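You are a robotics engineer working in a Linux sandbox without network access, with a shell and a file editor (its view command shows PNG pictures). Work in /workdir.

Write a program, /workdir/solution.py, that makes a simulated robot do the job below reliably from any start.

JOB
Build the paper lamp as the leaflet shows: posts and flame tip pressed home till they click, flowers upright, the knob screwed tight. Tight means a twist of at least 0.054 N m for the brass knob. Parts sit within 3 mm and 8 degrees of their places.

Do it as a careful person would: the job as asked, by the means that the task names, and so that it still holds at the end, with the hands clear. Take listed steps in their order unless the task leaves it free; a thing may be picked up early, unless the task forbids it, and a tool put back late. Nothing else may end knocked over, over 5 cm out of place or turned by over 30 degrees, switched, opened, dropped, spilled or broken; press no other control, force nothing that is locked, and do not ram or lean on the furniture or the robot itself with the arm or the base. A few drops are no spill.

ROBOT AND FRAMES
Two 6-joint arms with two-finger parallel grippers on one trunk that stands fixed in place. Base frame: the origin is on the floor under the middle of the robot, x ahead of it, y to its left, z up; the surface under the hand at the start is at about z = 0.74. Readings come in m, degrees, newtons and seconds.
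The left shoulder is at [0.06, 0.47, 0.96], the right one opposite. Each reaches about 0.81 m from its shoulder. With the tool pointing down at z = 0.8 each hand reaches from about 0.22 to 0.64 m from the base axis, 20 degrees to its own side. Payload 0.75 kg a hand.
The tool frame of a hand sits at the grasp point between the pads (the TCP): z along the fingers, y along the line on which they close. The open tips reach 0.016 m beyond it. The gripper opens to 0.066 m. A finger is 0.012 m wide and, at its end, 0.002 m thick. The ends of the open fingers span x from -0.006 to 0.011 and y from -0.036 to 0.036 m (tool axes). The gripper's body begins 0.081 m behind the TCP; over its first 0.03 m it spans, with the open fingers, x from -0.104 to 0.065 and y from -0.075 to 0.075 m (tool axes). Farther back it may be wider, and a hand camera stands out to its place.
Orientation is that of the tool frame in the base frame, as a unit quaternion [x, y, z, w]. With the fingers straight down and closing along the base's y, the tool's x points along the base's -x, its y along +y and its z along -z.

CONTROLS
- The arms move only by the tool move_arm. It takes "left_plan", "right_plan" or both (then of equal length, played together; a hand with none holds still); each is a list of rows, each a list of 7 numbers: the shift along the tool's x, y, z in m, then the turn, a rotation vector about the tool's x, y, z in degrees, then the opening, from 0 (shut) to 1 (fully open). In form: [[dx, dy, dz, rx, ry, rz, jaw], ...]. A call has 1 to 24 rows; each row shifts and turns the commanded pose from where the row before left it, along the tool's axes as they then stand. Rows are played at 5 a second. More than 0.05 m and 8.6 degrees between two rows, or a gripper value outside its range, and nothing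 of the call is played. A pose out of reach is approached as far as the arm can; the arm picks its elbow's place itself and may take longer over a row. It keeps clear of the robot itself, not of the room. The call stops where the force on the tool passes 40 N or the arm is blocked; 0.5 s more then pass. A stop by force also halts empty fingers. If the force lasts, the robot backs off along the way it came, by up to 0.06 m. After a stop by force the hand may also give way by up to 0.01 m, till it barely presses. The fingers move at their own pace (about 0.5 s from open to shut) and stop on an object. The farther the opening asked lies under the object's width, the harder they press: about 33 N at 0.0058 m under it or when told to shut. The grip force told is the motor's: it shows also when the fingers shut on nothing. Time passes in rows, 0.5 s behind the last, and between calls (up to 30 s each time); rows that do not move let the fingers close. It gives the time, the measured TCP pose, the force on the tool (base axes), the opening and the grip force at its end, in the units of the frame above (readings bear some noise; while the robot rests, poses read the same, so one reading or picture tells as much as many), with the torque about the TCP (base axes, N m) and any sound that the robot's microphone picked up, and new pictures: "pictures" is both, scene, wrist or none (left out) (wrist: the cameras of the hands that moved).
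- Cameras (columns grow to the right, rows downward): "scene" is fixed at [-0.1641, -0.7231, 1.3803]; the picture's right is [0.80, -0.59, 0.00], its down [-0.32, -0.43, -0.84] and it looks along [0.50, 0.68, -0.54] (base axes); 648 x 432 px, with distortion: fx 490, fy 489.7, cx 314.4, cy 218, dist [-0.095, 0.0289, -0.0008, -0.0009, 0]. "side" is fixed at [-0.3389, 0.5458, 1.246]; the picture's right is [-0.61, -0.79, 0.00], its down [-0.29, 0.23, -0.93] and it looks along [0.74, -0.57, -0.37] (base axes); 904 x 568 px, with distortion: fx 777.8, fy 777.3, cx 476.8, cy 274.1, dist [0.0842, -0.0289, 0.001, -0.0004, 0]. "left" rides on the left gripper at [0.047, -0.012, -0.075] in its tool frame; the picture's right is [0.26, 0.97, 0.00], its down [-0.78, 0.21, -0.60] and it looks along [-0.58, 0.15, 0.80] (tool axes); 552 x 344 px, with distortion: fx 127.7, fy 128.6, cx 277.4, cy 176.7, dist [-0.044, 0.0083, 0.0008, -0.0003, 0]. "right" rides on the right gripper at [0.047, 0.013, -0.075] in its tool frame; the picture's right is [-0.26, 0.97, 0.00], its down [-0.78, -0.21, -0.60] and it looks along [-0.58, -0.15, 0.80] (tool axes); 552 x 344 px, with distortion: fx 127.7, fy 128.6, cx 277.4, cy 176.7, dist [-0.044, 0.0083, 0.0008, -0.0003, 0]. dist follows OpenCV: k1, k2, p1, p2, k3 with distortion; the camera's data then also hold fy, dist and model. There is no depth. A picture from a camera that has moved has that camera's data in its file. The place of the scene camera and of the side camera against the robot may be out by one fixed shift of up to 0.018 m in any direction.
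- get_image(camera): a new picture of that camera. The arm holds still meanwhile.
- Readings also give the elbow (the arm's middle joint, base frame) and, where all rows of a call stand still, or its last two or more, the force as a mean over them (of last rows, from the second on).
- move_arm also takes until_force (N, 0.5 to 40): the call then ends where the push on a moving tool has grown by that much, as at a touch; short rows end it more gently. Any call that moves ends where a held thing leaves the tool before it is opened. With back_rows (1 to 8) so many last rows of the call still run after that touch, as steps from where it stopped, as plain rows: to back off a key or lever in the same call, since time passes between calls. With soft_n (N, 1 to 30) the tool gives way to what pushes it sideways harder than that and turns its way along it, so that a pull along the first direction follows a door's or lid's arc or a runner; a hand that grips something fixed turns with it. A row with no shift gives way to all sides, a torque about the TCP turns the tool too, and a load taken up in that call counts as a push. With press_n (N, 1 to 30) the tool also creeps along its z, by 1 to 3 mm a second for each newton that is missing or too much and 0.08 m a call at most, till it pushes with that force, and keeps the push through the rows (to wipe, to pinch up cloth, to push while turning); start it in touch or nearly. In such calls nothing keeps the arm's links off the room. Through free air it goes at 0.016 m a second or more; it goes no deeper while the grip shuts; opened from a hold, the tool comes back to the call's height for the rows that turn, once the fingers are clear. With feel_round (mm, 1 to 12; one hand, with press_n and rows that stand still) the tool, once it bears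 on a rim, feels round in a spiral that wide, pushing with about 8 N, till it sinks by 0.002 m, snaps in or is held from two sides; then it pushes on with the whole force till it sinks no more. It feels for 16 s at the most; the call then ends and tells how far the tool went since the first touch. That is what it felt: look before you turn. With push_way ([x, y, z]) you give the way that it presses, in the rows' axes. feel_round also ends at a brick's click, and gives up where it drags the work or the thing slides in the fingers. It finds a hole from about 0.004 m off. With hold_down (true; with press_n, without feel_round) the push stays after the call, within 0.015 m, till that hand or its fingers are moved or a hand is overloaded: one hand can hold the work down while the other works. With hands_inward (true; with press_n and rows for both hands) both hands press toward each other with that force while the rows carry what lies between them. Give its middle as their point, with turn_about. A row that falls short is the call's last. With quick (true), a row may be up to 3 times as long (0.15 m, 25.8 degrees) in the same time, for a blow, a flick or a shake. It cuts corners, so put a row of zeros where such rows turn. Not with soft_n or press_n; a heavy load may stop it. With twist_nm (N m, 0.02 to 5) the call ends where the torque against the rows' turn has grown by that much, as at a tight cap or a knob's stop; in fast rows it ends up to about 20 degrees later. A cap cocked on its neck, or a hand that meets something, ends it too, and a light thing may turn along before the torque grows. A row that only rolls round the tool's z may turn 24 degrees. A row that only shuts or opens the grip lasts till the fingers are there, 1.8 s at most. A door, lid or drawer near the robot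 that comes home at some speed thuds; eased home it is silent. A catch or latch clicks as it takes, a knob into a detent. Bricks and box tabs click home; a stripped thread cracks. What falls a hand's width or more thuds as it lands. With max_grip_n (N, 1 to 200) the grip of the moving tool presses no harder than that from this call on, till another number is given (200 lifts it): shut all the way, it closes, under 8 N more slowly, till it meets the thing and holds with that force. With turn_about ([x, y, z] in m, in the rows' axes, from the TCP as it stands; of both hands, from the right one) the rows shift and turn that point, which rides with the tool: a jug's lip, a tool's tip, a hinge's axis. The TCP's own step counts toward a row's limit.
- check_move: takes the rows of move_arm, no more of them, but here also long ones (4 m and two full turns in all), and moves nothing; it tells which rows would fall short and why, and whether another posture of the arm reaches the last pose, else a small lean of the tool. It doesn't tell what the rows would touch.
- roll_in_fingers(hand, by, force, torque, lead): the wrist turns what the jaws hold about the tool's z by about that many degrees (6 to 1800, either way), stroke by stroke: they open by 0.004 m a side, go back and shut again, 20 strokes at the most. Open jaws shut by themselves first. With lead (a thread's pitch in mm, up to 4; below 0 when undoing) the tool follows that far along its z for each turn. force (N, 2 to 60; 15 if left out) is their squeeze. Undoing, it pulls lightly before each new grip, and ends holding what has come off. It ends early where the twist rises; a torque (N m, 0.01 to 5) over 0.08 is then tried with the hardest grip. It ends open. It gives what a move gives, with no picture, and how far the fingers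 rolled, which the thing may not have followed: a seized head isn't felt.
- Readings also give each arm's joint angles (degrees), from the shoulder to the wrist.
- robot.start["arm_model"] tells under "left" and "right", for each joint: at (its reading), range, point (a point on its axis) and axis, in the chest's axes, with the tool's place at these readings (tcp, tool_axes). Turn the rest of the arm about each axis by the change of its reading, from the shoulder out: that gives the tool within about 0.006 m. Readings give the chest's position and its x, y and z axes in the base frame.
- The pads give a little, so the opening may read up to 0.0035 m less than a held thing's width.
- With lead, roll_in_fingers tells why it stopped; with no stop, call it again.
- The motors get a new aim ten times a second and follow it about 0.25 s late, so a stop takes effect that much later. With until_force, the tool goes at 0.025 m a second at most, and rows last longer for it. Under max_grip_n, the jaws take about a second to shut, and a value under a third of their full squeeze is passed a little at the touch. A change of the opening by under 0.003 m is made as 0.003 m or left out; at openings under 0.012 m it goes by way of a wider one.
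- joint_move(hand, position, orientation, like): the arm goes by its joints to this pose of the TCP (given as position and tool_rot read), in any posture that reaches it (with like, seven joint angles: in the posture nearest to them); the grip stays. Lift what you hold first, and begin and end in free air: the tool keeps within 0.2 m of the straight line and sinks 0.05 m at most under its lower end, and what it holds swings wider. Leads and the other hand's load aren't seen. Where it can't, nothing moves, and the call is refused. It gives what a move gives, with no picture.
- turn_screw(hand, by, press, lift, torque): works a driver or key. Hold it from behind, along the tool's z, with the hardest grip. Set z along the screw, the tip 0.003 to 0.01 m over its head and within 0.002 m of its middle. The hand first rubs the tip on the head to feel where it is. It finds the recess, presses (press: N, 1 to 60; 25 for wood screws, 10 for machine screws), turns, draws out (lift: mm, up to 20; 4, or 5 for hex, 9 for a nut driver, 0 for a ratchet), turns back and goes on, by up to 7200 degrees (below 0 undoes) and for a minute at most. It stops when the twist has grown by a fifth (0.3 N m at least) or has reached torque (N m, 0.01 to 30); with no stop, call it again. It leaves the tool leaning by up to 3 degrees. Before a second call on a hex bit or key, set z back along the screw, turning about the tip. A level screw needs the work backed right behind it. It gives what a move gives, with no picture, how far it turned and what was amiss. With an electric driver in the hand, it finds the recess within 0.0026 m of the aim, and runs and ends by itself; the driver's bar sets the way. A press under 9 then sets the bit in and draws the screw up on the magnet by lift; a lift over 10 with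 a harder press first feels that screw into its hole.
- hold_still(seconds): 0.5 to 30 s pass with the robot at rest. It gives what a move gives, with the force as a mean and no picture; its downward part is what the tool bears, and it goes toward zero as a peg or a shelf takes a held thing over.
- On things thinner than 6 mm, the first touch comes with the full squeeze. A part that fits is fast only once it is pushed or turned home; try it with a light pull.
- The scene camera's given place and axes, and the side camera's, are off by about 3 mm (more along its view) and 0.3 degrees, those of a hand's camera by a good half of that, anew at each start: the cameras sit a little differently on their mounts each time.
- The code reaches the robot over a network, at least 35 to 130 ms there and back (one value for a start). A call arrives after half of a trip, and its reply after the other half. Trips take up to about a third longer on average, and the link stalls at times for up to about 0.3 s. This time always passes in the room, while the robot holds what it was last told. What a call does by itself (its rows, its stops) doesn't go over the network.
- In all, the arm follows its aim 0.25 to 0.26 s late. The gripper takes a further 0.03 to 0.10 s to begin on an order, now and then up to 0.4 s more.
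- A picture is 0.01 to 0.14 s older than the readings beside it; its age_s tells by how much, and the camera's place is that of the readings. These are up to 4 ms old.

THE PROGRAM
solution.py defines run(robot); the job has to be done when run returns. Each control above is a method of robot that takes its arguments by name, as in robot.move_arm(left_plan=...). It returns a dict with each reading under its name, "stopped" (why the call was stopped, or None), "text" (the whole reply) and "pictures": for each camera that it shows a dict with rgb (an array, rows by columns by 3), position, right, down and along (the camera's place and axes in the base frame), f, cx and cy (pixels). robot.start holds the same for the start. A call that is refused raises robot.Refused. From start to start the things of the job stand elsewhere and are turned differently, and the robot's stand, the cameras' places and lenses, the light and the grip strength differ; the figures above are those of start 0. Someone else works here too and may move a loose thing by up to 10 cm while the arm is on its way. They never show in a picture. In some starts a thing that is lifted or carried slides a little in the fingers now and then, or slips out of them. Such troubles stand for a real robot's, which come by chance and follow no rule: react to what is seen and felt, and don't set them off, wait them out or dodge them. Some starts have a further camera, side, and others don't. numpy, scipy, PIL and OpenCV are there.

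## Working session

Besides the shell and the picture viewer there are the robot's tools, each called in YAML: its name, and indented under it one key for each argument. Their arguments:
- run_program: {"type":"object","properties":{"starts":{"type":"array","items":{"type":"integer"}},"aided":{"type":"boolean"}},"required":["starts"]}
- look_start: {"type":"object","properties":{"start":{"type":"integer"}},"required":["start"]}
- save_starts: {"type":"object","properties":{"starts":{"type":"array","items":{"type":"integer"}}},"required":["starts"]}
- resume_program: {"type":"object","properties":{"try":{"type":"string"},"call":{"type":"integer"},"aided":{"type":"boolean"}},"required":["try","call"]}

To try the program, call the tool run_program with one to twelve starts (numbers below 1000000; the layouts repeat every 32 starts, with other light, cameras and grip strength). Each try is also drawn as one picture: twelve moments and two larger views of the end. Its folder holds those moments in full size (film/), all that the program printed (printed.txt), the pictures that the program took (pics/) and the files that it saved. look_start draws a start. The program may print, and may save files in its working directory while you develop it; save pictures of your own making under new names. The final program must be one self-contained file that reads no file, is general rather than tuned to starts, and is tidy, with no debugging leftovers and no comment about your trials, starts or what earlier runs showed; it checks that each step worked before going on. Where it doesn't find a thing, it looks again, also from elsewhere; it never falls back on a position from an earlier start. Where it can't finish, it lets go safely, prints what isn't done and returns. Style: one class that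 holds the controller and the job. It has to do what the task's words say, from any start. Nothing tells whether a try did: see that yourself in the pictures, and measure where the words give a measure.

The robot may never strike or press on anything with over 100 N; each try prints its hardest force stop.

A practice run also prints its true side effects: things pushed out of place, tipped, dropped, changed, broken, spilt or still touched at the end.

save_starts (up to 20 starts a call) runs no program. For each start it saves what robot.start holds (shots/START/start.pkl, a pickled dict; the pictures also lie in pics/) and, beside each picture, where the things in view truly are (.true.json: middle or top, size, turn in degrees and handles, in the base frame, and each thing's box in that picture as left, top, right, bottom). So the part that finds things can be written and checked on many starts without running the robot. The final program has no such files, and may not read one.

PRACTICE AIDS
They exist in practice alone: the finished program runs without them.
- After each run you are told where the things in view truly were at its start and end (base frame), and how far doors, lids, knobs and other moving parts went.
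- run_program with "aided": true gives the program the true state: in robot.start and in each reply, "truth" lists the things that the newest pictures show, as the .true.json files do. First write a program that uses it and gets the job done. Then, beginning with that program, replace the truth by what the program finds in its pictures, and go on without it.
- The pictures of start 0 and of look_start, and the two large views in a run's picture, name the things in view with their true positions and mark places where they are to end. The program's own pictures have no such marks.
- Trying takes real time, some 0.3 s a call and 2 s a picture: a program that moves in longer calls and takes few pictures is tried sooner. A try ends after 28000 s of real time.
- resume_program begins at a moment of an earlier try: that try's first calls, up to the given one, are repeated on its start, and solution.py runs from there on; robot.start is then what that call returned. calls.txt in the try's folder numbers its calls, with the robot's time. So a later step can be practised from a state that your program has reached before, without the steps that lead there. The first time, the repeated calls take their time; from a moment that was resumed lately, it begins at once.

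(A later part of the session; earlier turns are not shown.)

```bash
cd /workdir && wc -l src/*.py dev/*.py && cat build.py
```

```text
    46 src/10_head.py
   121 src/20_geom.py
   149 src/30_camera.py
   235 src/40_shape.py
    74 src/50_parts.py
   234 src/60_arm.py
   103 src/70_see.py
   962 dev/core.py
    32 dev/dv.py
    37 dev/e1.py
    21 dev/e2.py
    22 dev/e3.py
    23 dev/e4.py
    35 dev/hooks.py
    37 dev/kin.py
    93 dev/loc.py
    19 dev/plot.py
    12 dev/t1.py
    20 dev/t10.py
    23 dev/t11.py
    12 dev/t12.py
    17 dev/t13.py
    31 dev/t14.py
    24 dev/t15.py
     7 dev/t16.py
    16 dev/t17.py
    54 dev/t18.py
    24 dev/t19.py
    26 dev/t2.py
     8 dev/t20.py
    10 dev/t21.py
    14 dev/t22.py
     3 dev/t23.py
     9 dev/t24.py
    10 dev/t25.py
    18 dev/t3.py
    11 dev/t4.py
    22 dev/t5.py
    40 dev/t6.py
    39 dev/t7.py
    30 dev/t8.py
    12 dev/t9.py
    28 dev/vis.py
  2763 total
import glob,sys
src=''.join(open(f).read() for f in sorted(glob.glob('/workdir/src/*.py')))
open('/workdir/dev/core.py','w').write(src)
if len(sys.argv)>1 and sys.argv[1]=='final': open('/workdir/solution.py','w').write(src)
elif len(sys.argv)>1: open('/workdir/solution.py','w').write(src+'\n\n'+open('/workdir/dev/hooks.py').read()+'\n\n'+open(f'/workdir/dev/{sys.argv[1]}.py').read())
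compile(src,'core','exec')
```

```bash
cd /workdir && cat src/10_head.py src/20_geom.py src/30_camera.py
```

```text
"""Builds the paper lamp of the leaflet with two soft-jointed arms.

The hand cameras find their true poses on the grid of the craft board, which
calibrates the arms. Parts are found by fitting edge models to the pictures.
The right arm assembles; the left arm feeds it and watches the insertions.
"""
import functools
import itertools
from types import SimpleNamespace as Record

import cv2
import numpy as np
from scipy.spatial import ConvexHull
from scipy.spatial.distance import cdist
from scipy.spatial.transform import Rotation

rad, deg, norm = np.radians, np.degrees, np.linalg.norm
X, Y, Z = np.eye(3)

# The arms (m, rad, N m / rad).
SHOULDER = {"left": np.array([0.06, 0.47, 0.96]), "right": np.array([0.06, -0.47, 0.96])}
MIRROR = {"left": -1.0, "right": 1.0}
UPPER_ARM, FOREARM, HAND = 0.30585, 0.3, 0.1997
ELBOW_BEND = np.arctan2(0.05955, 0.3)
JOINT_LOW = rad([-170, -100, 22, -170, -100, -170])
JOINT_HIGH = rad([170, 68, 170, 170, 120, 170])
STIFFNESS = np.array([43.0, 265.0, 227.0, 78.0, 37.0, 10.4])
LINK_WEIGHTS = 9.81 * np.array([0.8, 0.85, 0.9])
SAG = rad([0.0, -0.138, -0.108, -0.556, -0.357, 0.0])
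DEAD_BAND = rad([0.146, 0.177, 0.43, 0.176, 0.207, 0.184])
BAND_GROWTH = rad([0.0, 0.086, 0.0, 0.1, 0.04, 0.0])
FULL_OPENING = 0.066
MODEL_SCATTER = np.diag(np.r_[[0.0006] * 3, rad([0.15] * 3)] ** 2)

# A finger, from its inner tip's plane outward: two convex bodies and its outline as the hand camera sees it.
FINGER_BODIES = [1e-3 * np.array(corners) for corners in (
    [(x, y, 16) for x in (-0.6, 9.3) for y in (0, 1.6)]
    + [(20.4, 21, -35), (23, 5, -40), (-23.7, 6.3, -50), (-20, 6, -59), (-22, 25, -59), (24, 25, -59)],
    [(x, y, z) for x, z in ((22, -42), (28.5, -47.5), (31, -54), (20, -82), (-20, -82), (-20, -58)) for y in (5.5, 26)])]
FINGER_OUTLINE = 1e-3 * np.array([[(-2.4, 0.5, 10.7), (-22.5, 6.0, -46.7)], [(2, 0, 16), (7, 0, 16)],
                                  [(9.6, 2.2, 14.5), (14.3, 10.3, -7)]])

# The board's frame has the base frame's axes and heights; its origin is under the lamp base's place on the mat.
DESK_Z, MAT_Z, GRID = 0.74, 0.748, 0.02
MAT_MIDDLE, MAT_HALF = np.array([-0.035, 0.0]), np.array([0.12, 0.44])
DESK_EDGE = -0.19


# Poses are 4 x 4 matrices; a twist is a shift and a rotation vector.

def pose(position=(0, 0, 0), rotation=np.eye(3)):
    out = np.eye(4)
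    out[:3, :3], out[:3, 3] = rotation, position
    return out


def inverse(a):
    return pose(-a[:3, :3].T @ a[:3, 3], a[:3, :3].T)


def apply(a, points):
    return np.asarray(points, float) @ a[:3, :3].T + a[:3, 3]


def turn(vector):
    angle = norm(vector)
    if angle < 1e-12:
        return np.eye(3)
    x, y, z = np.asarray(vector) / angle
    k = np.array([[0, -z, y], [z, 0, -x], [-y, x, 0]])
    return np.eye(3) + np.sin(angle) * k + (1 - np.cos(angle)) * k @ k


def unit(v):
    return v / norm(v, axis=-1, keepdims=True)


def wrap(angle, period=2 * np.pi):
    return (angle + period / 2) % period - period / 2


def twisted(a, twist):
    """The pose shifted, and turned about its own origin, in base axes."""
    return pose(a[:3, 3] + twist[:3], turn(twist[3:]) @ a[:3, :3])


def twist_between(a, b):
    return np.r_[b[:3, 3] - a[:3, 3], Rotation.from_matrix(b[:3, :3] @ a[:3, :3].T).as_rotvec()]


def shifted(a, shift):
    return pose(a[:3, 3] + shift, a[:3, :3])


def heading(a):
    return np.arctan2(a[1, 0], a[0, 0])


def tool_pose(position, azimuth=0.0, tilt=0.0):
    """Fingers down, then tilted toward the azimuth (degrees); the camera trails."""
    return pose(position, turn(Z * rad(azimuth)) @ turn(-Y * rad(tilt)) @ np.diag([-1.0, 1.0, -1.0]))


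def chain(side, q):
    """The tool's pose, the joints' axes and a point on each axis."""
    s, shoulder = MIRROR[side], SHOULDER[side]
    waist = turn(Z * s * q[0])
    elbow = shoulder + waist @ turn(Y * (q[1] + ELBOW_BEND))[:, 2] * UPPER_ARM
    fore = waist @ turn(Y * (q[1] + q[2]))
    wrist = elbow + fore[:, 2] * FOREARM
    rolled = fore @ turn(Z * s * q[3])
    tool = rolled @ turn(Y * q[4]) @ turn(Z * s * q[5])
    axes = np.array([s * Z, waist[:, 1], waist[:, 1], s * fore[:, 2], rolled[:, 1], s * tool[:, 2]])
    return pose(wrist + tool[:, 2] * HAND, tool), axes, np.array([shoulder, shoulder, elbow, wrist, wrist, wrist])


def jacobian(side, q, point=None):
    tool, axes, origins = chain(side, q)
    point = tool[:3, 3] if point is None else point
    return np.vstack([np.cross(axes, point - origins).T, axes.T])


def joints_for(side, tool):
    """The elbow-up joint angles for a tool pose, or None where it is out of reach."""
    s = MIRROR[side]
    wrist = tool[:3, 3] - tool[:3, 2] * HAND - SHOULDER[side]
    reach = norm(wrist)
    if not 0.1 < reach < UPPER_ARM + FOREARM - 1e-4:
        return None
    azimuth, slope = np.arctan2(wrist[1], wrist[0]), np.arctan2(norm(wrist[:2]), wrist[2])
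    upper = slope - np.arccos((UPPER_ARM ** 2 + reach ** 2 - FOREARM ** 2) / (2 * UPPER_ARM * reach))
    fore = slope + np.arccos((FOREARM ** 2 + reach ** 2 - UPPER_ARM ** 2) / (2 * FOREARM * reach))
    m = (turn(Z * azimuth) @ turn(Y * fore)).T @ tool[:3, :3]
    return np.array([s * azimuth, upper - ELBOW_BEND, fore - upper + ELBOW_BEND, s * np.arctan2(m[1, 2], m[0, 2]),
                     np.arccos(np.clip(m[2, 2], -1, 1)), s * np.arctan2(m[2, 1], -m[2, 0])])


def joints_near(side, q, tool, trust):
    """Joint angles q, refined by a reading of the tool's pose that has this trust per m and per rad."""
    weight = np.repeat(trust, 3)
    for _ in range(2):
        slope, miss = jacobian(side, q) * weight[:, None], twist_between(chain(side, q)[0], tool) * weight
        q = q + np.linalg.solve(slope.T @ slope + np.eye(6) * 1e6, slope.T @ miss)
    return q


def dead_band(side, q):
    """The middle and the half width of the lead that each joint needs; both grow with the weight it bears."""
    tool, axes, origins = chain(side, q)
    centres = [(origins[0] + origins[2]) / 2, (origins[2] + origins[3]) / 2, origins[3] + 0.09 * tool[:3, 2]]
    load = np.zeros(6)
    for centre, weight, count in zip(centres, LINK_WEIGHTS, (2, 4, 6)):
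        load[:count] += (axes * np.cross(centre - origins, -Z * weight)).sum(1)[:count]
    return SAG * load, DEAD_BAND + BAND_GROWTH * np.abs(load)


@functools.lru_cache(None)
def hand_spheres(opening):
    """Rows of centre and radius that fill the hand, in its tool frame."""
    along = np.linspace(0, 1, 13)[:, None] ** 1.7
    finger = np.vstack([np.array([tip, 1.2, 14.8, 1.4]) * (1 - along) + np.array([root, 15.5, -55, 10.5]) * along
                        for tip, root in ((0.6, -13), (8.1, 21))] + [(-8, 16, -72, 13), (8, 16, -72, 13)])
    finger[:, 1] += 500 * opening
    body = [np.linspace((x, -64, -90, 14), (x, 64, -90, 14), 9) for x in (-9, 13)]
    body += [[(54, y, -82, 17), (40, y, -98, 14), (-88, y, -118, 24), (-60, y, -118, 24)] for y in (-10, 10)]
    body.append(np.linspace((0, 0, -122, 34), (0, 0, -200, 38), 4))
    return 1e-3 * np.vstack([finger, finger * [1, -1, 1, 1], *body])


# A view is a picture with its lens and the camera's pose.

def make_view(picture):
    u, _, vt = np.linalg.svd(np.c_[picture["right"], picture["down"], picture["along"]])
    rgb = np.asarray(picture["rgb"], np.float32)
    return Record(rgb=rgb, soft=cv2.GaussianBlur(rgb, (0, 0), 0.6) + 14, pose=pose(picture["position"], u @ vt),
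                  focal=np.array([picture["f"], picture.get("fy", picture["f"])]),
                  centre=np.array([picture["cx"], picture["cy"]]), lens=np.array(picture.get("dist", [0.0] * 5), float),
                  size=np.array(rgb.shape[1::-1]), free=np.ones(rgb.shape[:2], np.float32), blockers=[],
                  grey=np.full(3, 128.0))


def distort(lens, xy):
    k1, k2, p1, p2, k3 = lens
    x, y = xy[..., 0], xy[..., 1]
    r = x * x + y * y
    gain = 1 + r * (k1 + r * (k2 + r * k3))
    return np.stack([x * gain + 2 * p1 * x * y + p2 * (r + 2 * x * x),
                     y * gain + 2 * p2 * x * y + p1 * (r + 2 * y * y)], -1)


def project(view, points, camera=None):
    local = apply(inverse(view.pose if camera is None else camera), points)
    xy = local[..., :2] / np.maximum(local[..., 2:], 1e-4)
    limit = 1.25 * norm(view.size / 2 / view.focal)
    xy = xy * np.minimum(1, limit / np.maximum(norm(xy, axis=-1, keepdims=True), 1e-9))
    return distort(view.lens, xy) * view.focal + view.centre


def rays(view, pixels):
    """Unit rays in the camera's axes."""
    goal = (np.asarray(pixels, float) - view.centre) / view.focal
    xy = goal.copy()
    for _ in range(16):
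        xy += 0.6 * (goal - distort(view.lens, xy))
    return unit(np.concatenate([xy, np.ones_like(xy[..., :1])], -1))


def at_height(camera, directions, height):
    world = directions @ camera[:3, :3].T
    return camera[:3, 3] + world * (height - camera[2, 3]) / np.minimum(world[..., 2:], -1e-3)


def sample(image, pixels, border=cv2.BORDER_REPLICATE):
    flat = np.asarray(pixels, np.float32).reshape(-1, 2)
    grid = np.pad(flat, ((0, -len(flat) % 512 + 512), (0, 0))).reshape(-1, 512, 2)
    out = cv2.remap(image, grid[..., 0], grid[..., 1], cv2.INTER_LINEAR, borderMode=border)
    return out.reshape(-1, *image.shape[2:])[:len(flat)].reshape(*np.shape(pixels)[:-1], *image.shape[2:])


def in_sight(view, pixels):
    return sample(view.free, pixels, cv2.BORDER_CONSTANT) > 0.99


def past_fingers(view, eye, opening):
    """The mask of the pixels that a hand's own fingers leave free; eye is the camera in the tool frame."""
    pixels = np.stack(np.meshgrid(*(np.arange(0.5, size, 2) for size in view.size)), -1)
    ways = (rays(view, pixels) @ eye[:3, :3].T).astype(np.float32)
    free = ways[..., 2] > 0.03
    for corners, side in itertools.product(FINGER_BODIES, (-1, 1)):
        planes = ConvexHull((corners + Y * opening / 2) * [1, side, 1]).equations
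        rate = ways @ planes[:, :3].T.astype(np.float32)
        reach = (0.0007 - planes[:, 3] - planes[:, :3] @ eye[:3, 3]) / np.where(rate == 0, 1e-9, rate)
        free &= np.where(rate < 0, reach, 0).max(-1) > np.where(rate > 0, reach, 1).min(-1)
    return cv2.resize(free.astype(np.float32), tuple(view.size))


def grid_marks(view):
    """Points on thin pale lines: their rays, the normals of the lines' planes, a pixel's angle."""
    smooth = cv2.GaussianBlur(np.log(view.rgb.mean(2) + 12), (0, 0), 1.1)
    gx, gy, xx, yy, xy = (cv2.Sobel(smooth, cv2.CV_32F, a, b) / c
                          for a, b, c in ((1, 0, 8), (0, 1, 8), (2, 0, 4), (0, 2, 4), (1, 1, 4)))
    mean, spread = (xx + yy) / 2, np.hypot((xx - yy) / 2, xy)
    crest = mean - spread
    colour = cv2.GaussianBlur(view.rgb, (0, 0), 1.5)
    found = (crest < -0.004) & (np.abs(mean + spread) < -0.45 * crest) & (colour.mean(2) > 35)
    found &= (np.ptp(colour, axis=2) < 0.25 * (colour.max(2) + 8)) & (view.free > 0.99)
    found[:3] = found[-3:] = found[:, :3] = found[:, -3:] = False
    row, column = np.nonzero(found)
    skew, stretch = (cv2.GaussianBlur(a * (crest < 0), (0, 0), 1.5)[found] for a in (xy, xx - yy))
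    angle = 0.5 * np.arctan2(-2 * skew, -stretch)
    across = np.c_[np.cos(angle), np.sin(angle)]
    step = across * (-(np.c_[gx[found], gy[found]] * across).sum(1) / crest[found])[:, None]
    near = (np.abs(step) < 0.6).all(1)
    pixels, across = (np.c_[column, row] + step)[near], across[near]
    ray = rays(view, pixels)
    normal = unit(np.cross(ray, rays(view, pixels + across[:, ::-1] * [1, -1])))
    return Record(ray=ray, normal=normal, pixel=np.abs((rays(view, pixels + across) * normal).sum(1)))


def over_mat(marks, camera, margin):
    place = at_height(camera, marks.ray, MAT_Z)[:, :2] - MAT_MIDDLE
    return (np.abs(place) < MAT_HALF + margin).all(1) & (marks.ray @ camera[2, :3] < -0.2)


def grid_guesses(marks, camera, pivot, span):
    """Camera poses, turned about the pivot by up to span degrees, in which the marks repeat like the grid."""
    normal, ray = marks.normal @ camera[:3, :3].T, marks.ray @ camera[:3, :3].T
    use = over_mat(marks, camera, 0.03) & (np.abs(normal[:, :2]).min(1) < 0.25) & (ray[:, 2] < -0.45)
    use = np.nonzero(use)[0][::max(1, use.sum() // 1200)]
    if len(use) < 30:
        return []
    family = np.abs(normal[use, 0]) < np.abs(normal[use, 1])
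    steps = rad(np.linspace(-span, span, 2 * int(np.ceil(span / 1.6)) + 1))
    tries = np.array(list(itertools.product(steps, repeat=3)))
    turns = Rotation.from_rotvec(tries[norm(tries, axis=1) <= 1.15 * rad(span)]).as_matrix()
    places = pivot + turns @ (camera[:3, 3] - pivot)
    turned = np.einsum("gij,nj->gni", turns, ray[use])
    bins, extent, spectra = 2048, 12.0, []
    for axis in (0, 1):
        part = turned[:, family == axis]
        index = np.round(part[..., axis] / -part[..., 2] / extent * bins).astype(int) % bins
        counts = np.bincount((index + bins * np.arange(len(turns))[:, None]).ravel(), minlength=bins * len(turns))
        spectra.append(np.fft.rfft(counts.reshape(-1, bins), axis=1)[:, :400])
    heights = MAT_Z + np.arange(400) / extent * GRID
    score = (np.abs(spectra[0]) + np.abs(spectra[1])) * (np.abs(heights - places[:, 2:]) < 0.002 * span + 0.004)
    guesses = []
    for g in np.argsort(-score.max(1))[:3]:
        k = score[g].argmax()
        place = MAT_MIDDLE + np.angle([spectra[0][g, k], spectra[1][g, k]]) / (2 * np.pi) * GRID
        place = places[g, :2] + wrap(place - places[g, :2], GRID)
        guesses.append(pose([*place, heights[k]], turns[g] @ camera[:3, :3]))
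    return guesses


def fit_grid(marks, camera, prior=None, scales=(2.5, 1.5, 1.0, 0.7, 0.5, 0.4, 0.4)):
    """Refines a camera pose on the grid; prior is a pose and its information matrix."""
    mean, weight = prior or (camera, np.diag([1e2] * 3 + [1.0] * 3))
    for scale in scales:
        normal = marks.normal @ camera[:3, :3].T
        use = over_mat(marks, camera, -0.006) & (np.abs(normal[:, :2]).min(1) < 0.12)
        axis = (np.abs(normal[use, 0]) < np.abs(normal[use, 1])).astype(int)
        each, eye = np.arange(len(axis)), camera[:3, 3]
        ray, point = marks.ray[use] @ camera[:3, :3].T, at_height(camera, marks.ray[use], MAT_Z)
        to_line = np.zeros((len(axis), 3))
        to_line[each, axis] = point[each, axis] - wrap(point[each, axis] - MAT_MIDDLE[axis], GRID) - eye[axis]
        to_line[:, 2] = MAT_Z - eye[2]
        plane = np.cross(np.eye(3)[1 - axis], unit(to_line)) / marks.pixel[use, None]
        error, slope = (plane * ray).sum(1), np.c_[plane / norm(point - eye, axis=1)[:, None], np.cross(ray, plane)]
        resolved = GRID * np.abs(slope[each, axis]) > 3.5
        trust = 0.5 * resolved / (1 + (error / scale) ** 2) ** 2
        information = slope.T @ (slope * trust[:, None])
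        pull = weight @ twist_between(camera, mean) - slope.T @ (trust * error)
        camera = twisted(camera, np.linalg.solve(information + weight, pull))
    hits = (np.abs(error) < 0.7) & resolved
    return Record(pose=camera, hits=int(hits.sum()), share=hits.sum() / max(resolved.sum(), 1), points=point[hits],
                  information=information)
```

```bash
cd /workdir && cat src/40_shape.py src/50_parts.py
```

```text
# A shape is a set of blocks (boxes or upright cylinders) less its holes, with its edges.

def box(x, y, z, at=(0, 0)):
    return Record(low=np.array([x[0] + at[0], y[0] + at[1], z[0]]), round=False,
                  high=np.array([x[1] + at[0], y[1] + at[1], z[1]]))


def prism(width, z, at=(0, 0)):
    return box((-width / 2, width / 2), (-width / 2, width / 2), z, at)


def cylinder(width, z):
    block = prism(width, z)
    block.round = True
    return block


def contains(blocks, points):
    inside = np.zeros(points.shape[:-1], bool)
    for block in blocks:
        within = ((points > block.low) & (points < block.high)).all(-1)
        inside |= within & (norm(points[..., :2], axis=-1) < block.high[0]) if block.round else within
    return inside


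def make_shape(solids, holes=(), profile=(), gap=0.002, warm=True):
    """Edges are the boxes' creases, and the outline of a (radius, height) profile turned about z."""
    points, tangents = [np.zeros((0, 3))], [np.zeros((0, 3))]
    boxes = [b for b in (*solids, *holes) if not b.round]
    for axis in range(3):
        a, b = (axis + 1) % 3, (axis + 2) % 3
        corners = itertools.product(*({c for block in boxes for c in (block.low[k], block.high[k])} for k in (a, b)))
        cuts = sorted({c for block in boxes for c in (block.low[axis], block.high[axis])})
        counts = [(p, q, max(1, round((q - p) / gap))) for p, q in zip(cuts, cuts[1:]) if q - p > 0.4 * gap]
        along = np.array([p + (q - p) * (i + 0.5) / n for p, q, n in counts for i in range(n)])
        for corner in corners:
            line = np.zeros((len(along), 3))
            line[:, axis], line[:, [a, b]] = along, corner
            around = line[:, None] + 1e-5 * np.array(
                [i * np.eye(3)[a] + j * np.eye(3)[b] for i in (-1, 1) for j in (-1, 1)])
            filled = contains([s for s in solids if not s.round], around) & ~contains(holes, around)
            points.append(line[filled.sum(1) % 2 == 1])
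            tangents.append(np.tile(np.eye(3)[axis], (len(points[-1]), 1)))
    profile = np.array(profile, float).reshape(-1, 2)
    steps = unit(np.diff(profile, axis=0))
    for (radius, height), before, after in zip(profile[1:], steps, steps[1:]):
        if before @ after < 0.6:
            angle = np.linspace(0, 2 * np.pi, int(2 * np.pi * radius / gap) + 4, endpoint=False)
            points.append(np.c_[radius * np.cos(angle), radius * np.sin(angle), np.full_like(angle, height)])
            tangents.append(np.c_[-np.sin(angle), np.cos(angle), 0 * angle])
    flanks = [(*(p + (q - p) * (i + 0.5) / n), *step) for p, q, step in zip(profile, profile[1:], steps)
              if abs(step[1]) > 0.1 for n in [max(1, round(norm(q - p) / gap))] for i in range(n)]
    low, high = np.min([s.low for s in solids], 0), np.max([s.high for s in solids], 0)
    return Record(solids=list(solids), holes=list(holes), points=np.vstack(points), tangents=np.vstack(tangents),
                  flanks=np.array(flanks).reshape(-1, 4), low=low, high=high, warm=warm)


def outline(shape, eye):
    """Edge points and their directions as seen from the eye, all in the shape's frame."""
    radius, height, outward, upward = shape.flanks.T
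    cosine = (radius - outward / upward * (height - eye[2])) / max(norm(eye[:2]), 1e-6)
    radius, height, outward, upward, cosine = (np.tile(a[np.abs(cosine) < 1], 2)
                                               for a in (radius, height, outward, upward, cosine))
    angle = np.arctan2(eye[1], eye[0]) + np.arccos(cosine) * np.repeat([1, -1], len(cosine) // 2)
    c, s = np.cos(angle), np.sin(angle)
    return (np.vstack([shape.points, np.c_[radius * c, radius * s, height]]),
            np.vstack([shape.tangents, np.c_[outward * c, outward * s, upward]]))


def passage(block, eye, steps, grow):
    """Where the lines eye + t * step enter and leave a block."""
    steps = np.where(np.abs(steps) < 1e-9, 1e-9, steps)
    near, far = (block.low - grow - eye) / steps, (block.high + grow - eye) / steps
    enter, leave = np.minimum(near, far).max(1), np.maximum(near, far).min(1)
    if block.round:
        a, b = (steps[:, :2] ** 2).sum(1), steps[:, :2] @ eye[:2]
        root = np.sqrt(np.maximum(b * b - a * (eye[:2] @ eye[:2] - (block.high[0] + grow) ** 2), 0))
        enter, leave = np.maximum(enter, (-b - root) / a), np.minimum(leave, (-b + root) / a)
    return enter, leave


def hidden(shape, eye, points, grow=-2e-5):
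    """Which points the shape hides from the eye."""
    steps = points - eye
    out = np.zeros(len(points), bool)
    enter, leave = passage(Record(low=shape.low, high=shape.high, round=False), eye, steps, grow)
    some = np.nonzero(np.maximum(enter, 0) < np.minimum(leave, 1))[0]
    if len(some):
        holes = [passage(hole, eye, steps[some], -grow) for hole in shape.holes]
        for solid in shape.solids:
            enter, leave = passage(solid, eye, steps[some], grow)
            enter, leave = np.maximum(enter, 0), np.minimum(leave, 1)
            blocked = enter < leave
            for first, last in holes:
                blocked &= (first > enter) | (last < leave)
            out[some] |= blocked
    return out


def distance(shape, points):
    """How far points lie outside a shape's solids."""
    nearest = np.inf
    for block in shape.solids:
        local = points - (block.low + block.high) / 2
        over = np.abs(local) - (block.high - block.low) / 2
        if block.round:
            over = np.stack([norm(local[..., :2], axis=-1) - block.high[0], over[..., 2]], -1)
        nearest = np.minimum(nearest, norm(np.maximum(over, 0), axis=-1) + np.minimum(over.max(-1), 0))
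    return nearest


def unblocked(view, points, things):
    """Which points are in the picture and behind none of the things."""
    seen = in_sight(view, project(view, points))
    for thing in things:
        local = inverse(thing.pose)
        seen &= ~hidden(thing.shape, apply(local, view.pose[:3, 3]), apply(local, points), thing.grow)
    return seen


def visible_edges(view, group):
    """The edge points of a group of things that a view shows: places, directions, whether on warm wood."""
    names = [thing.name for thing in group]
    others, found = [thing for thing in view.blockers if thing.name not in names], []
    for thing in group:
        eye = apply(inverse(thing.pose), view.pose[:3, 3])
        points, tangents = outline(thing.shape, eye)
        seen = ~hidden(thing.shape, eye, points)
        points, tangents = apply(thing.pose, points[seen]), tangents[seen] @ thing.pose[:3, :3].T
        seen = unblocked(view, points, others + [other for other in group if other is not thing])
        found.append((points[seen], tangents[seen], np.full(seen.sum(), thing.shape.warm)))
    return [np.concatenate(column) for column in zip(*found)]


def edge_profiles(view, points, tangents, warm, pivot, reach):
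    """For each edge point: how a twist about the pivot moves it, and the picture's edge strength across it."""
    pixels = project(view, points)
    gain = np.stack([(project(view, points + 1e-5 * axis) - pixels) / 1e-5 for axis in np.eye(3)], -1)
    along = np.einsum("nij,nj->ni", gain, tangents)
    length = np.maximum(norm(along, axis=1), 1e-9)
    along /= length[:, None]
    across = along[:, ::-1] * [1, -1]
    shift = np.einsum("ni,nij->nj", across, gain)
    line = pixels[:, None] + across[:, None] * np.arange(-reach - 1.5, reach + 1.6, 0.5)[:, None]
    colour = sum(sample(view.soft, line + k * along[:, None]) for k in (-1, 0, 1)) / 3
    slope = (colour[:, 4:-2] - colour[:, 2:-4]) * 2 / (colour[:, 6:] + colour[:, :-6])
    grey = slope.mean(-1)
    strength = np.sqrt(grey ** 2 + 1.5 * ((slope - grey[..., None]) ** 2).sum(-1))
    warmth = np.log(colour[..., 0] / colour[..., 2] * view.grey[2] / view.grey[0])
    gate = np.where(warm[:, None], np.clip((np.maximum(warmth[:, 6:], warmth[:, :-6]) - 0.1) / 0.12, 0.1, 1), 1)
    gate = gate * in_sight(view, line[:, 3:-3])
    return Record(slope=np.c_[shift, np.cross(points - pivot, shift)], strength=strength,
                  step=norm(colour[:, 4:-2] - colour[:, 2:-4], axis=-1), score=gate * strength / (strength + 0.06),
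                  weight=np.minimum(length * 0.001, 1))


def nearest_edges(edges, width):
    """The offset in pixels of the likeliest edge on each profile, and its score."""
    s = edges.step
    offsets = (np.arange(s.shape[1]) - s.shape[1] // 2) * 0.5
    merit = (edges.score * np.sqrt(edges.strength) * np.exp(-0.5 * (offsets / width) ** 2))[:, 1:-1]
    merit = merit * (s[:, 1:-1] >= s[:, :-2]) * (s[:, 1:-1] > s[:, 2:])
    each, k = np.arange(len(s)), merit.argmax(1) + 1
    left, middle, right = s[each, k - 1], s[each, k], s[each, k + 1]
    fine = np.clip(0.25 * (left - right) / np.minimum(left - 2 * middle + right, -1e-9), -0.25, 0.25)
    return offsets[k] + fine, edges.score[each, k] * (merit.max(1) > 0)


def best_shift(edges, slope):
    """A random search, from coarse to fine, for the amounts that lay the profiles' middles on edges."""
    every = max(1, len(slope) // 400)
    score = (edges.score * edges.weight[:, None])[::every].astype(np.float32)
    slope, rng, size = slope[::every].astype(np.float32), np.random.default_rng(0), slope.shape[1]
    tries, spread = np.vstack([np.zeros(size), rng.normal(size=(2000, size))]), 1.0
    for blur in (3.0, 2.0, 1.2, 0.8, 0.5):
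        table = cv2.GaussianBlur(score, (15, 1), blur)
        table -= table.mean(1, keepdims=True)
        index = np.clip(2 * tries.astype(np.float32) @ slope.T + table.shape[1] / 2, 0, table.shape[1] - 1)
        merit = table[np.arange(len(table)), index.astype(int)].mean(1) - 0.002 * (tries ** 2).sum(1)
        best, spread = tries[np.argsort(-merit)[:30]], spread * 0.55
        noise = rng.normal(size=(750, size)) * spread * rng.uniform(0.1, 1, (750, 1))
        tries = np.vstack([best, np.repeat(best, 25, 0) + noise])
    return best[0]


def fit_edges(views, group, freedom, pivot=None):
    """Fits a rigid group of things to the views; the columns of freedom are the twists it may be off by."""
    pivot = group[0].pose[:3, 3] if pivot is None else pivot

    def motion(amount):
        return twisted(pose(pivot), freedom @ amount) @ pose(-pivot)

    def gather(amount, reach):
        moved = [copy_at(thing, motion(amount) @ thing.pose) for thing in group]
        edges = [vars(edge_profiles(view, *visible_edges(view, moved), pivot, reach)) for view in views]
        edges = Record(**{key: np.concatenate([each[key] for each in edges]) for key in edges[0]})
        return edges, edges.slope @ freedom

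    amount = np.zeros(freedom.shape[1])
    failed = Record(motion=np.eye(4), pose=group[0].pose, quality=0.0, count=0, amount=amount, sigma=amount + 1)
    edges, slope = gather(amount, 1)
    if len(slope) < 8:
        return failed
    reach = min(np.ceil(2.5 * np.percentile(norm(slope, axis=1), 90)) + 2, 24)
    amount = best_shift(*gather(amount, reach))
    for width, scale in ((1.5, 1.0), (1.0, 0.6), (0.8, 0.45)):
        edges, slope = gather(amount, 3)
        if len(slope) < 8:
            return failed
        (offset, score), step = nearest_edges(edges, width), np.zeros_like(amount)
        for _ in range(4):
            trust = 2 * edges.weight * score ** 2 / (1 + ((offset - slope @ step) / scale) ** 2) ** 2
            information = slope.T @ (slope * trust[:, None]) + np.eye(len(amount))
            step = np.linalg.solve(information, slope.T @ (trust * offset) - amount)
        amount = amount + step
    matched = (np.abs(offset - slope @ step) < 0.8) & (score > 0.25)
    return Record(motion=motion(amount), pose=motion(amount) @ group[0].pose, amount=amount,
                  quality=float(edges.weight @ matched / edges.weight.sum()), count=int(matched.sum()),
                  sigma=np.sqrt(np.diag(np.linalg.inv(information))))


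def leeway(shift, tilt, spin, axes=np.eye(3)):
    """Twists along and about the given axes: shifts in m, tilts (about x and y) and spin (about z) in degrees."""
    sizes = np.r_[np.broadcast_to(shift, 3), rad(np.broadcast_to(tilt, 2)), rad(spin)]
    return (np.kron(np.eye(2), axes) * sizes)[:, sizes > 0]


def make_thing(name, shape, place=None, grow=-2e-5):
    return Record(name=name, shape=shape, pose=place, grow=grow)


def copy_at(thing, place):
    return make_thing(thing.name, thing.shape, place, thing.grow)


# The parts. Each has its origin in the middle of its underside and z up.

def turned(profile, warm=True):
    """A shape turned from a (radius, height) profile."""
    solids = [cylinder(2 * min(a[0], b[0]) + abs(a[0] - b[0]) * 0.5 - 2e-4, (a[1], b[1]))
              for a, b in zip(profile, profile[1:]) if b[1] > a[1]]
    return make_shape(solids, [], profile, 0.0015, warm)


CORNERS = [(0.05 * i, 0.05 * j) for i in (-1, 1) for j in (-1, 1)]
BASE_TOP, SOCKET_DEPTH, POST_TOP, GROOVE = 0.022, 0.012, 0.145, 0.0028
BASE = make_shape([prism(0.132, (0, BASE_TOP)), cylinder(0.0515, (0, 0.029))],
                  [prism(0.0169, (BASE_TOP - SOCKET_DEPTH, 0.03), at) for at in CORNERS]
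                  + [cylinder(0.0405, (BASE_TOP, 0.03))],
                  [(0.03, BASE_TOP), (0.026, BASE_TOP), (0.026, 0.029), (0.02, 0.029), (0.02, BASE_TOP), (0, BASE_TOP)])
POST = make_shape([prism(0.016, (0, POST_TOP)), cylinder(0.0078, (0, 0.154))],
                  [box(*pair, (0.013, 0.146)) for side in ((0.004, 0.009), (-0.009, -0.004))
                   for pair in ((side, (-GROOVE, GROOVE)), ((-GROOVE, GROOVE), side))],
                  [(0.004, POST_TOP), (0.004, 0.154), (0.003, 0.155), (0, 0.155)])
PANE = make_shape([box((-0.045, 0.045), (-0.002, 0.002), (0, 0.13))])
LID = make_shape([prism(0.128, (0, 0.01)), cylinder(0.0058, (0, 0.02))],
                 [prism(0.0098, (-0.001, 0.011), at) for at in CORNERS]
                 + [prism(0.033, (-0.001, 0.011), 0.49 * np.array(at)) for at in CORNERS],
                 [(0.003, 0.01), (0.003, 0.02), (0, 0.02)])
CANDLE = turned([(0, 0), (0.019, 0), (0.019, 0.04), (0.003, 0.04), (0.003, 0.05), (0, 0.05)], warm=False)
FLAME = turned([(0, 0), (0.008, 0), (0.009, 0.008), (0.0085, 0.016), (0.005, 0.026), (0.0005, 0.035), (0, 0.035)])
KNOB = turned([(0, 0), (0.014, 0), (0.014, 0.022), (0, 0.022)])

# The board with its rack and rails, the room round it, and a hand as it blocks a view.
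RACK = box((-0.04, 0.07), (0.11, 0.305), (MAT_Z, 0.776))
BOARD = make_shape([RACK] + [box((-0.15, 0.045), (y - 0.005, y + 0.005), (MAT_Z, 0.758)) for y in (-0.23, -0.15)])
ROOM = Record(solids=[box((DESK_EDGE, 0.6), (-0.9, 0.9), (0.6, DESK_Z)),
                      box(*np.c_[MAT_MIDDLE - MAT_HALF, MAT_MIDDLE + MAT_HALF], (0.6, MAT_Z)),
                      box((0.1, 0.6), (-0.9, 0.9), (0.6, 0.78)), box((0.17, 0.6), (-0.9, 0.9), (0.6, 0.9)),
                      box((0.12, 0.6), (-0.5, 0), (0.6, 0.86)), box((0.15, 0.6), (-0.5, 0), (0.6, 1.01)),
                      box((DESK_EDGE, 0.6), (0.47, 0.9), (0.6, 0.87)), box((DESK_EDGE, 0.6), (-0.9, -0.56), (0.6, 0.8)),
                      box((-0.12, 0.6), (-0.9, -0.68), (0.97, 1.3)), box((0.25, 0.6), (-0.9, 0.9), (0.6, 2))])


def hand_shape(opening):
    blocks = [box((-0.02, 0.025), (-0.075, 0.075), (-0.1, -0.075)), box((-0.105, 0.068), (-0.024, 0.024), (-0.14, -0.068)),
              prism(0.075, (-0.5, -0.1))]
    for depth, side in itertools.product(np.arange(0.008, 0.095, 0.008), (-1, 1)):
        size = min(depth, 0.07)
        across = sorted(side * (opening / 2 + np.array([0.0, 0.002 + 0.35 * size])))
        blocks.append(box((-0.001 - 0.33 * size, 0.01 + 0.3 * size), across, (0.016 - depth, 0.024 - depth)))
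    return Record(solids=blocks, holes=[], low=np.array([-0.105, -0.075, -0.5]), high=np.array([0.068, 0.075, 0.016]))


def finger_edges(opening):
    """The outline of both fingers, as a shape without a body."""
    lines = np.vstack([(FINGER_OUTLINE + Y * opening / 2) * [1, side, 1] for side in (-1, 1)])
    counts = np.ceil(norm(lines[:, 1] - lines[:, 0], axis=1) / 0.002).astype(int)
    return Record(points=np.vstack([np.linspace(*line, n) for line, n in zip(lines, counts)]),
                  tangents=np.repeat(unit(lines[:, 1] - lines[:, 0]), counts, 0), flanks=np.zeros((0, 4)),
                  solids=[], holes=[], low=np.zeros(3), high=np.zeros(3), warm=False)


def board_likeness(view, shifts):
    """How well warm wood and grey mat in a view match the board's plan, for each shift of the camera."""
    points = np.array([(x, y, MAT_Z) for x in np.arange(-0.18, 0.1, 0.01) for y in np.arange(-0.455, 0.46, 0.014)])
    warm = (np.abs(points[:, :2] - MAT_MIDDLE) > MAT_HALF).any(1)
    points[warm, 2] = DESK_Z
    for block in (*BOARD.solids, prism(0.132, (0, MAT_Z + BASE_TOP))):
        on = ((points[:, :2] > block.low[:2]) & (points[:, :2] < block.high[:2])).all(1)
        points[on, 2], warm[on] = block.high[2], True
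    pixels = project(view, points - np.asarray(shifts)[:, None])
    colour = sample(view.soft, pixels)
    weight = in_sight(view, pixels) * (colour.mean(-1) > 60) + 1e-6
    warmth = np.log(colour[..., 0] / colour[..., 2])
    a, b = (c - (c * weight).sum(1, keepdims=True) / weight.sum(1, keepdims=True) for c in (warmth, warm + 0 * warmth))
    return (a * b * weight).sum(1) / np.sqrt((a * a * weight).sum(1) * len(points) + 1e-9)
```

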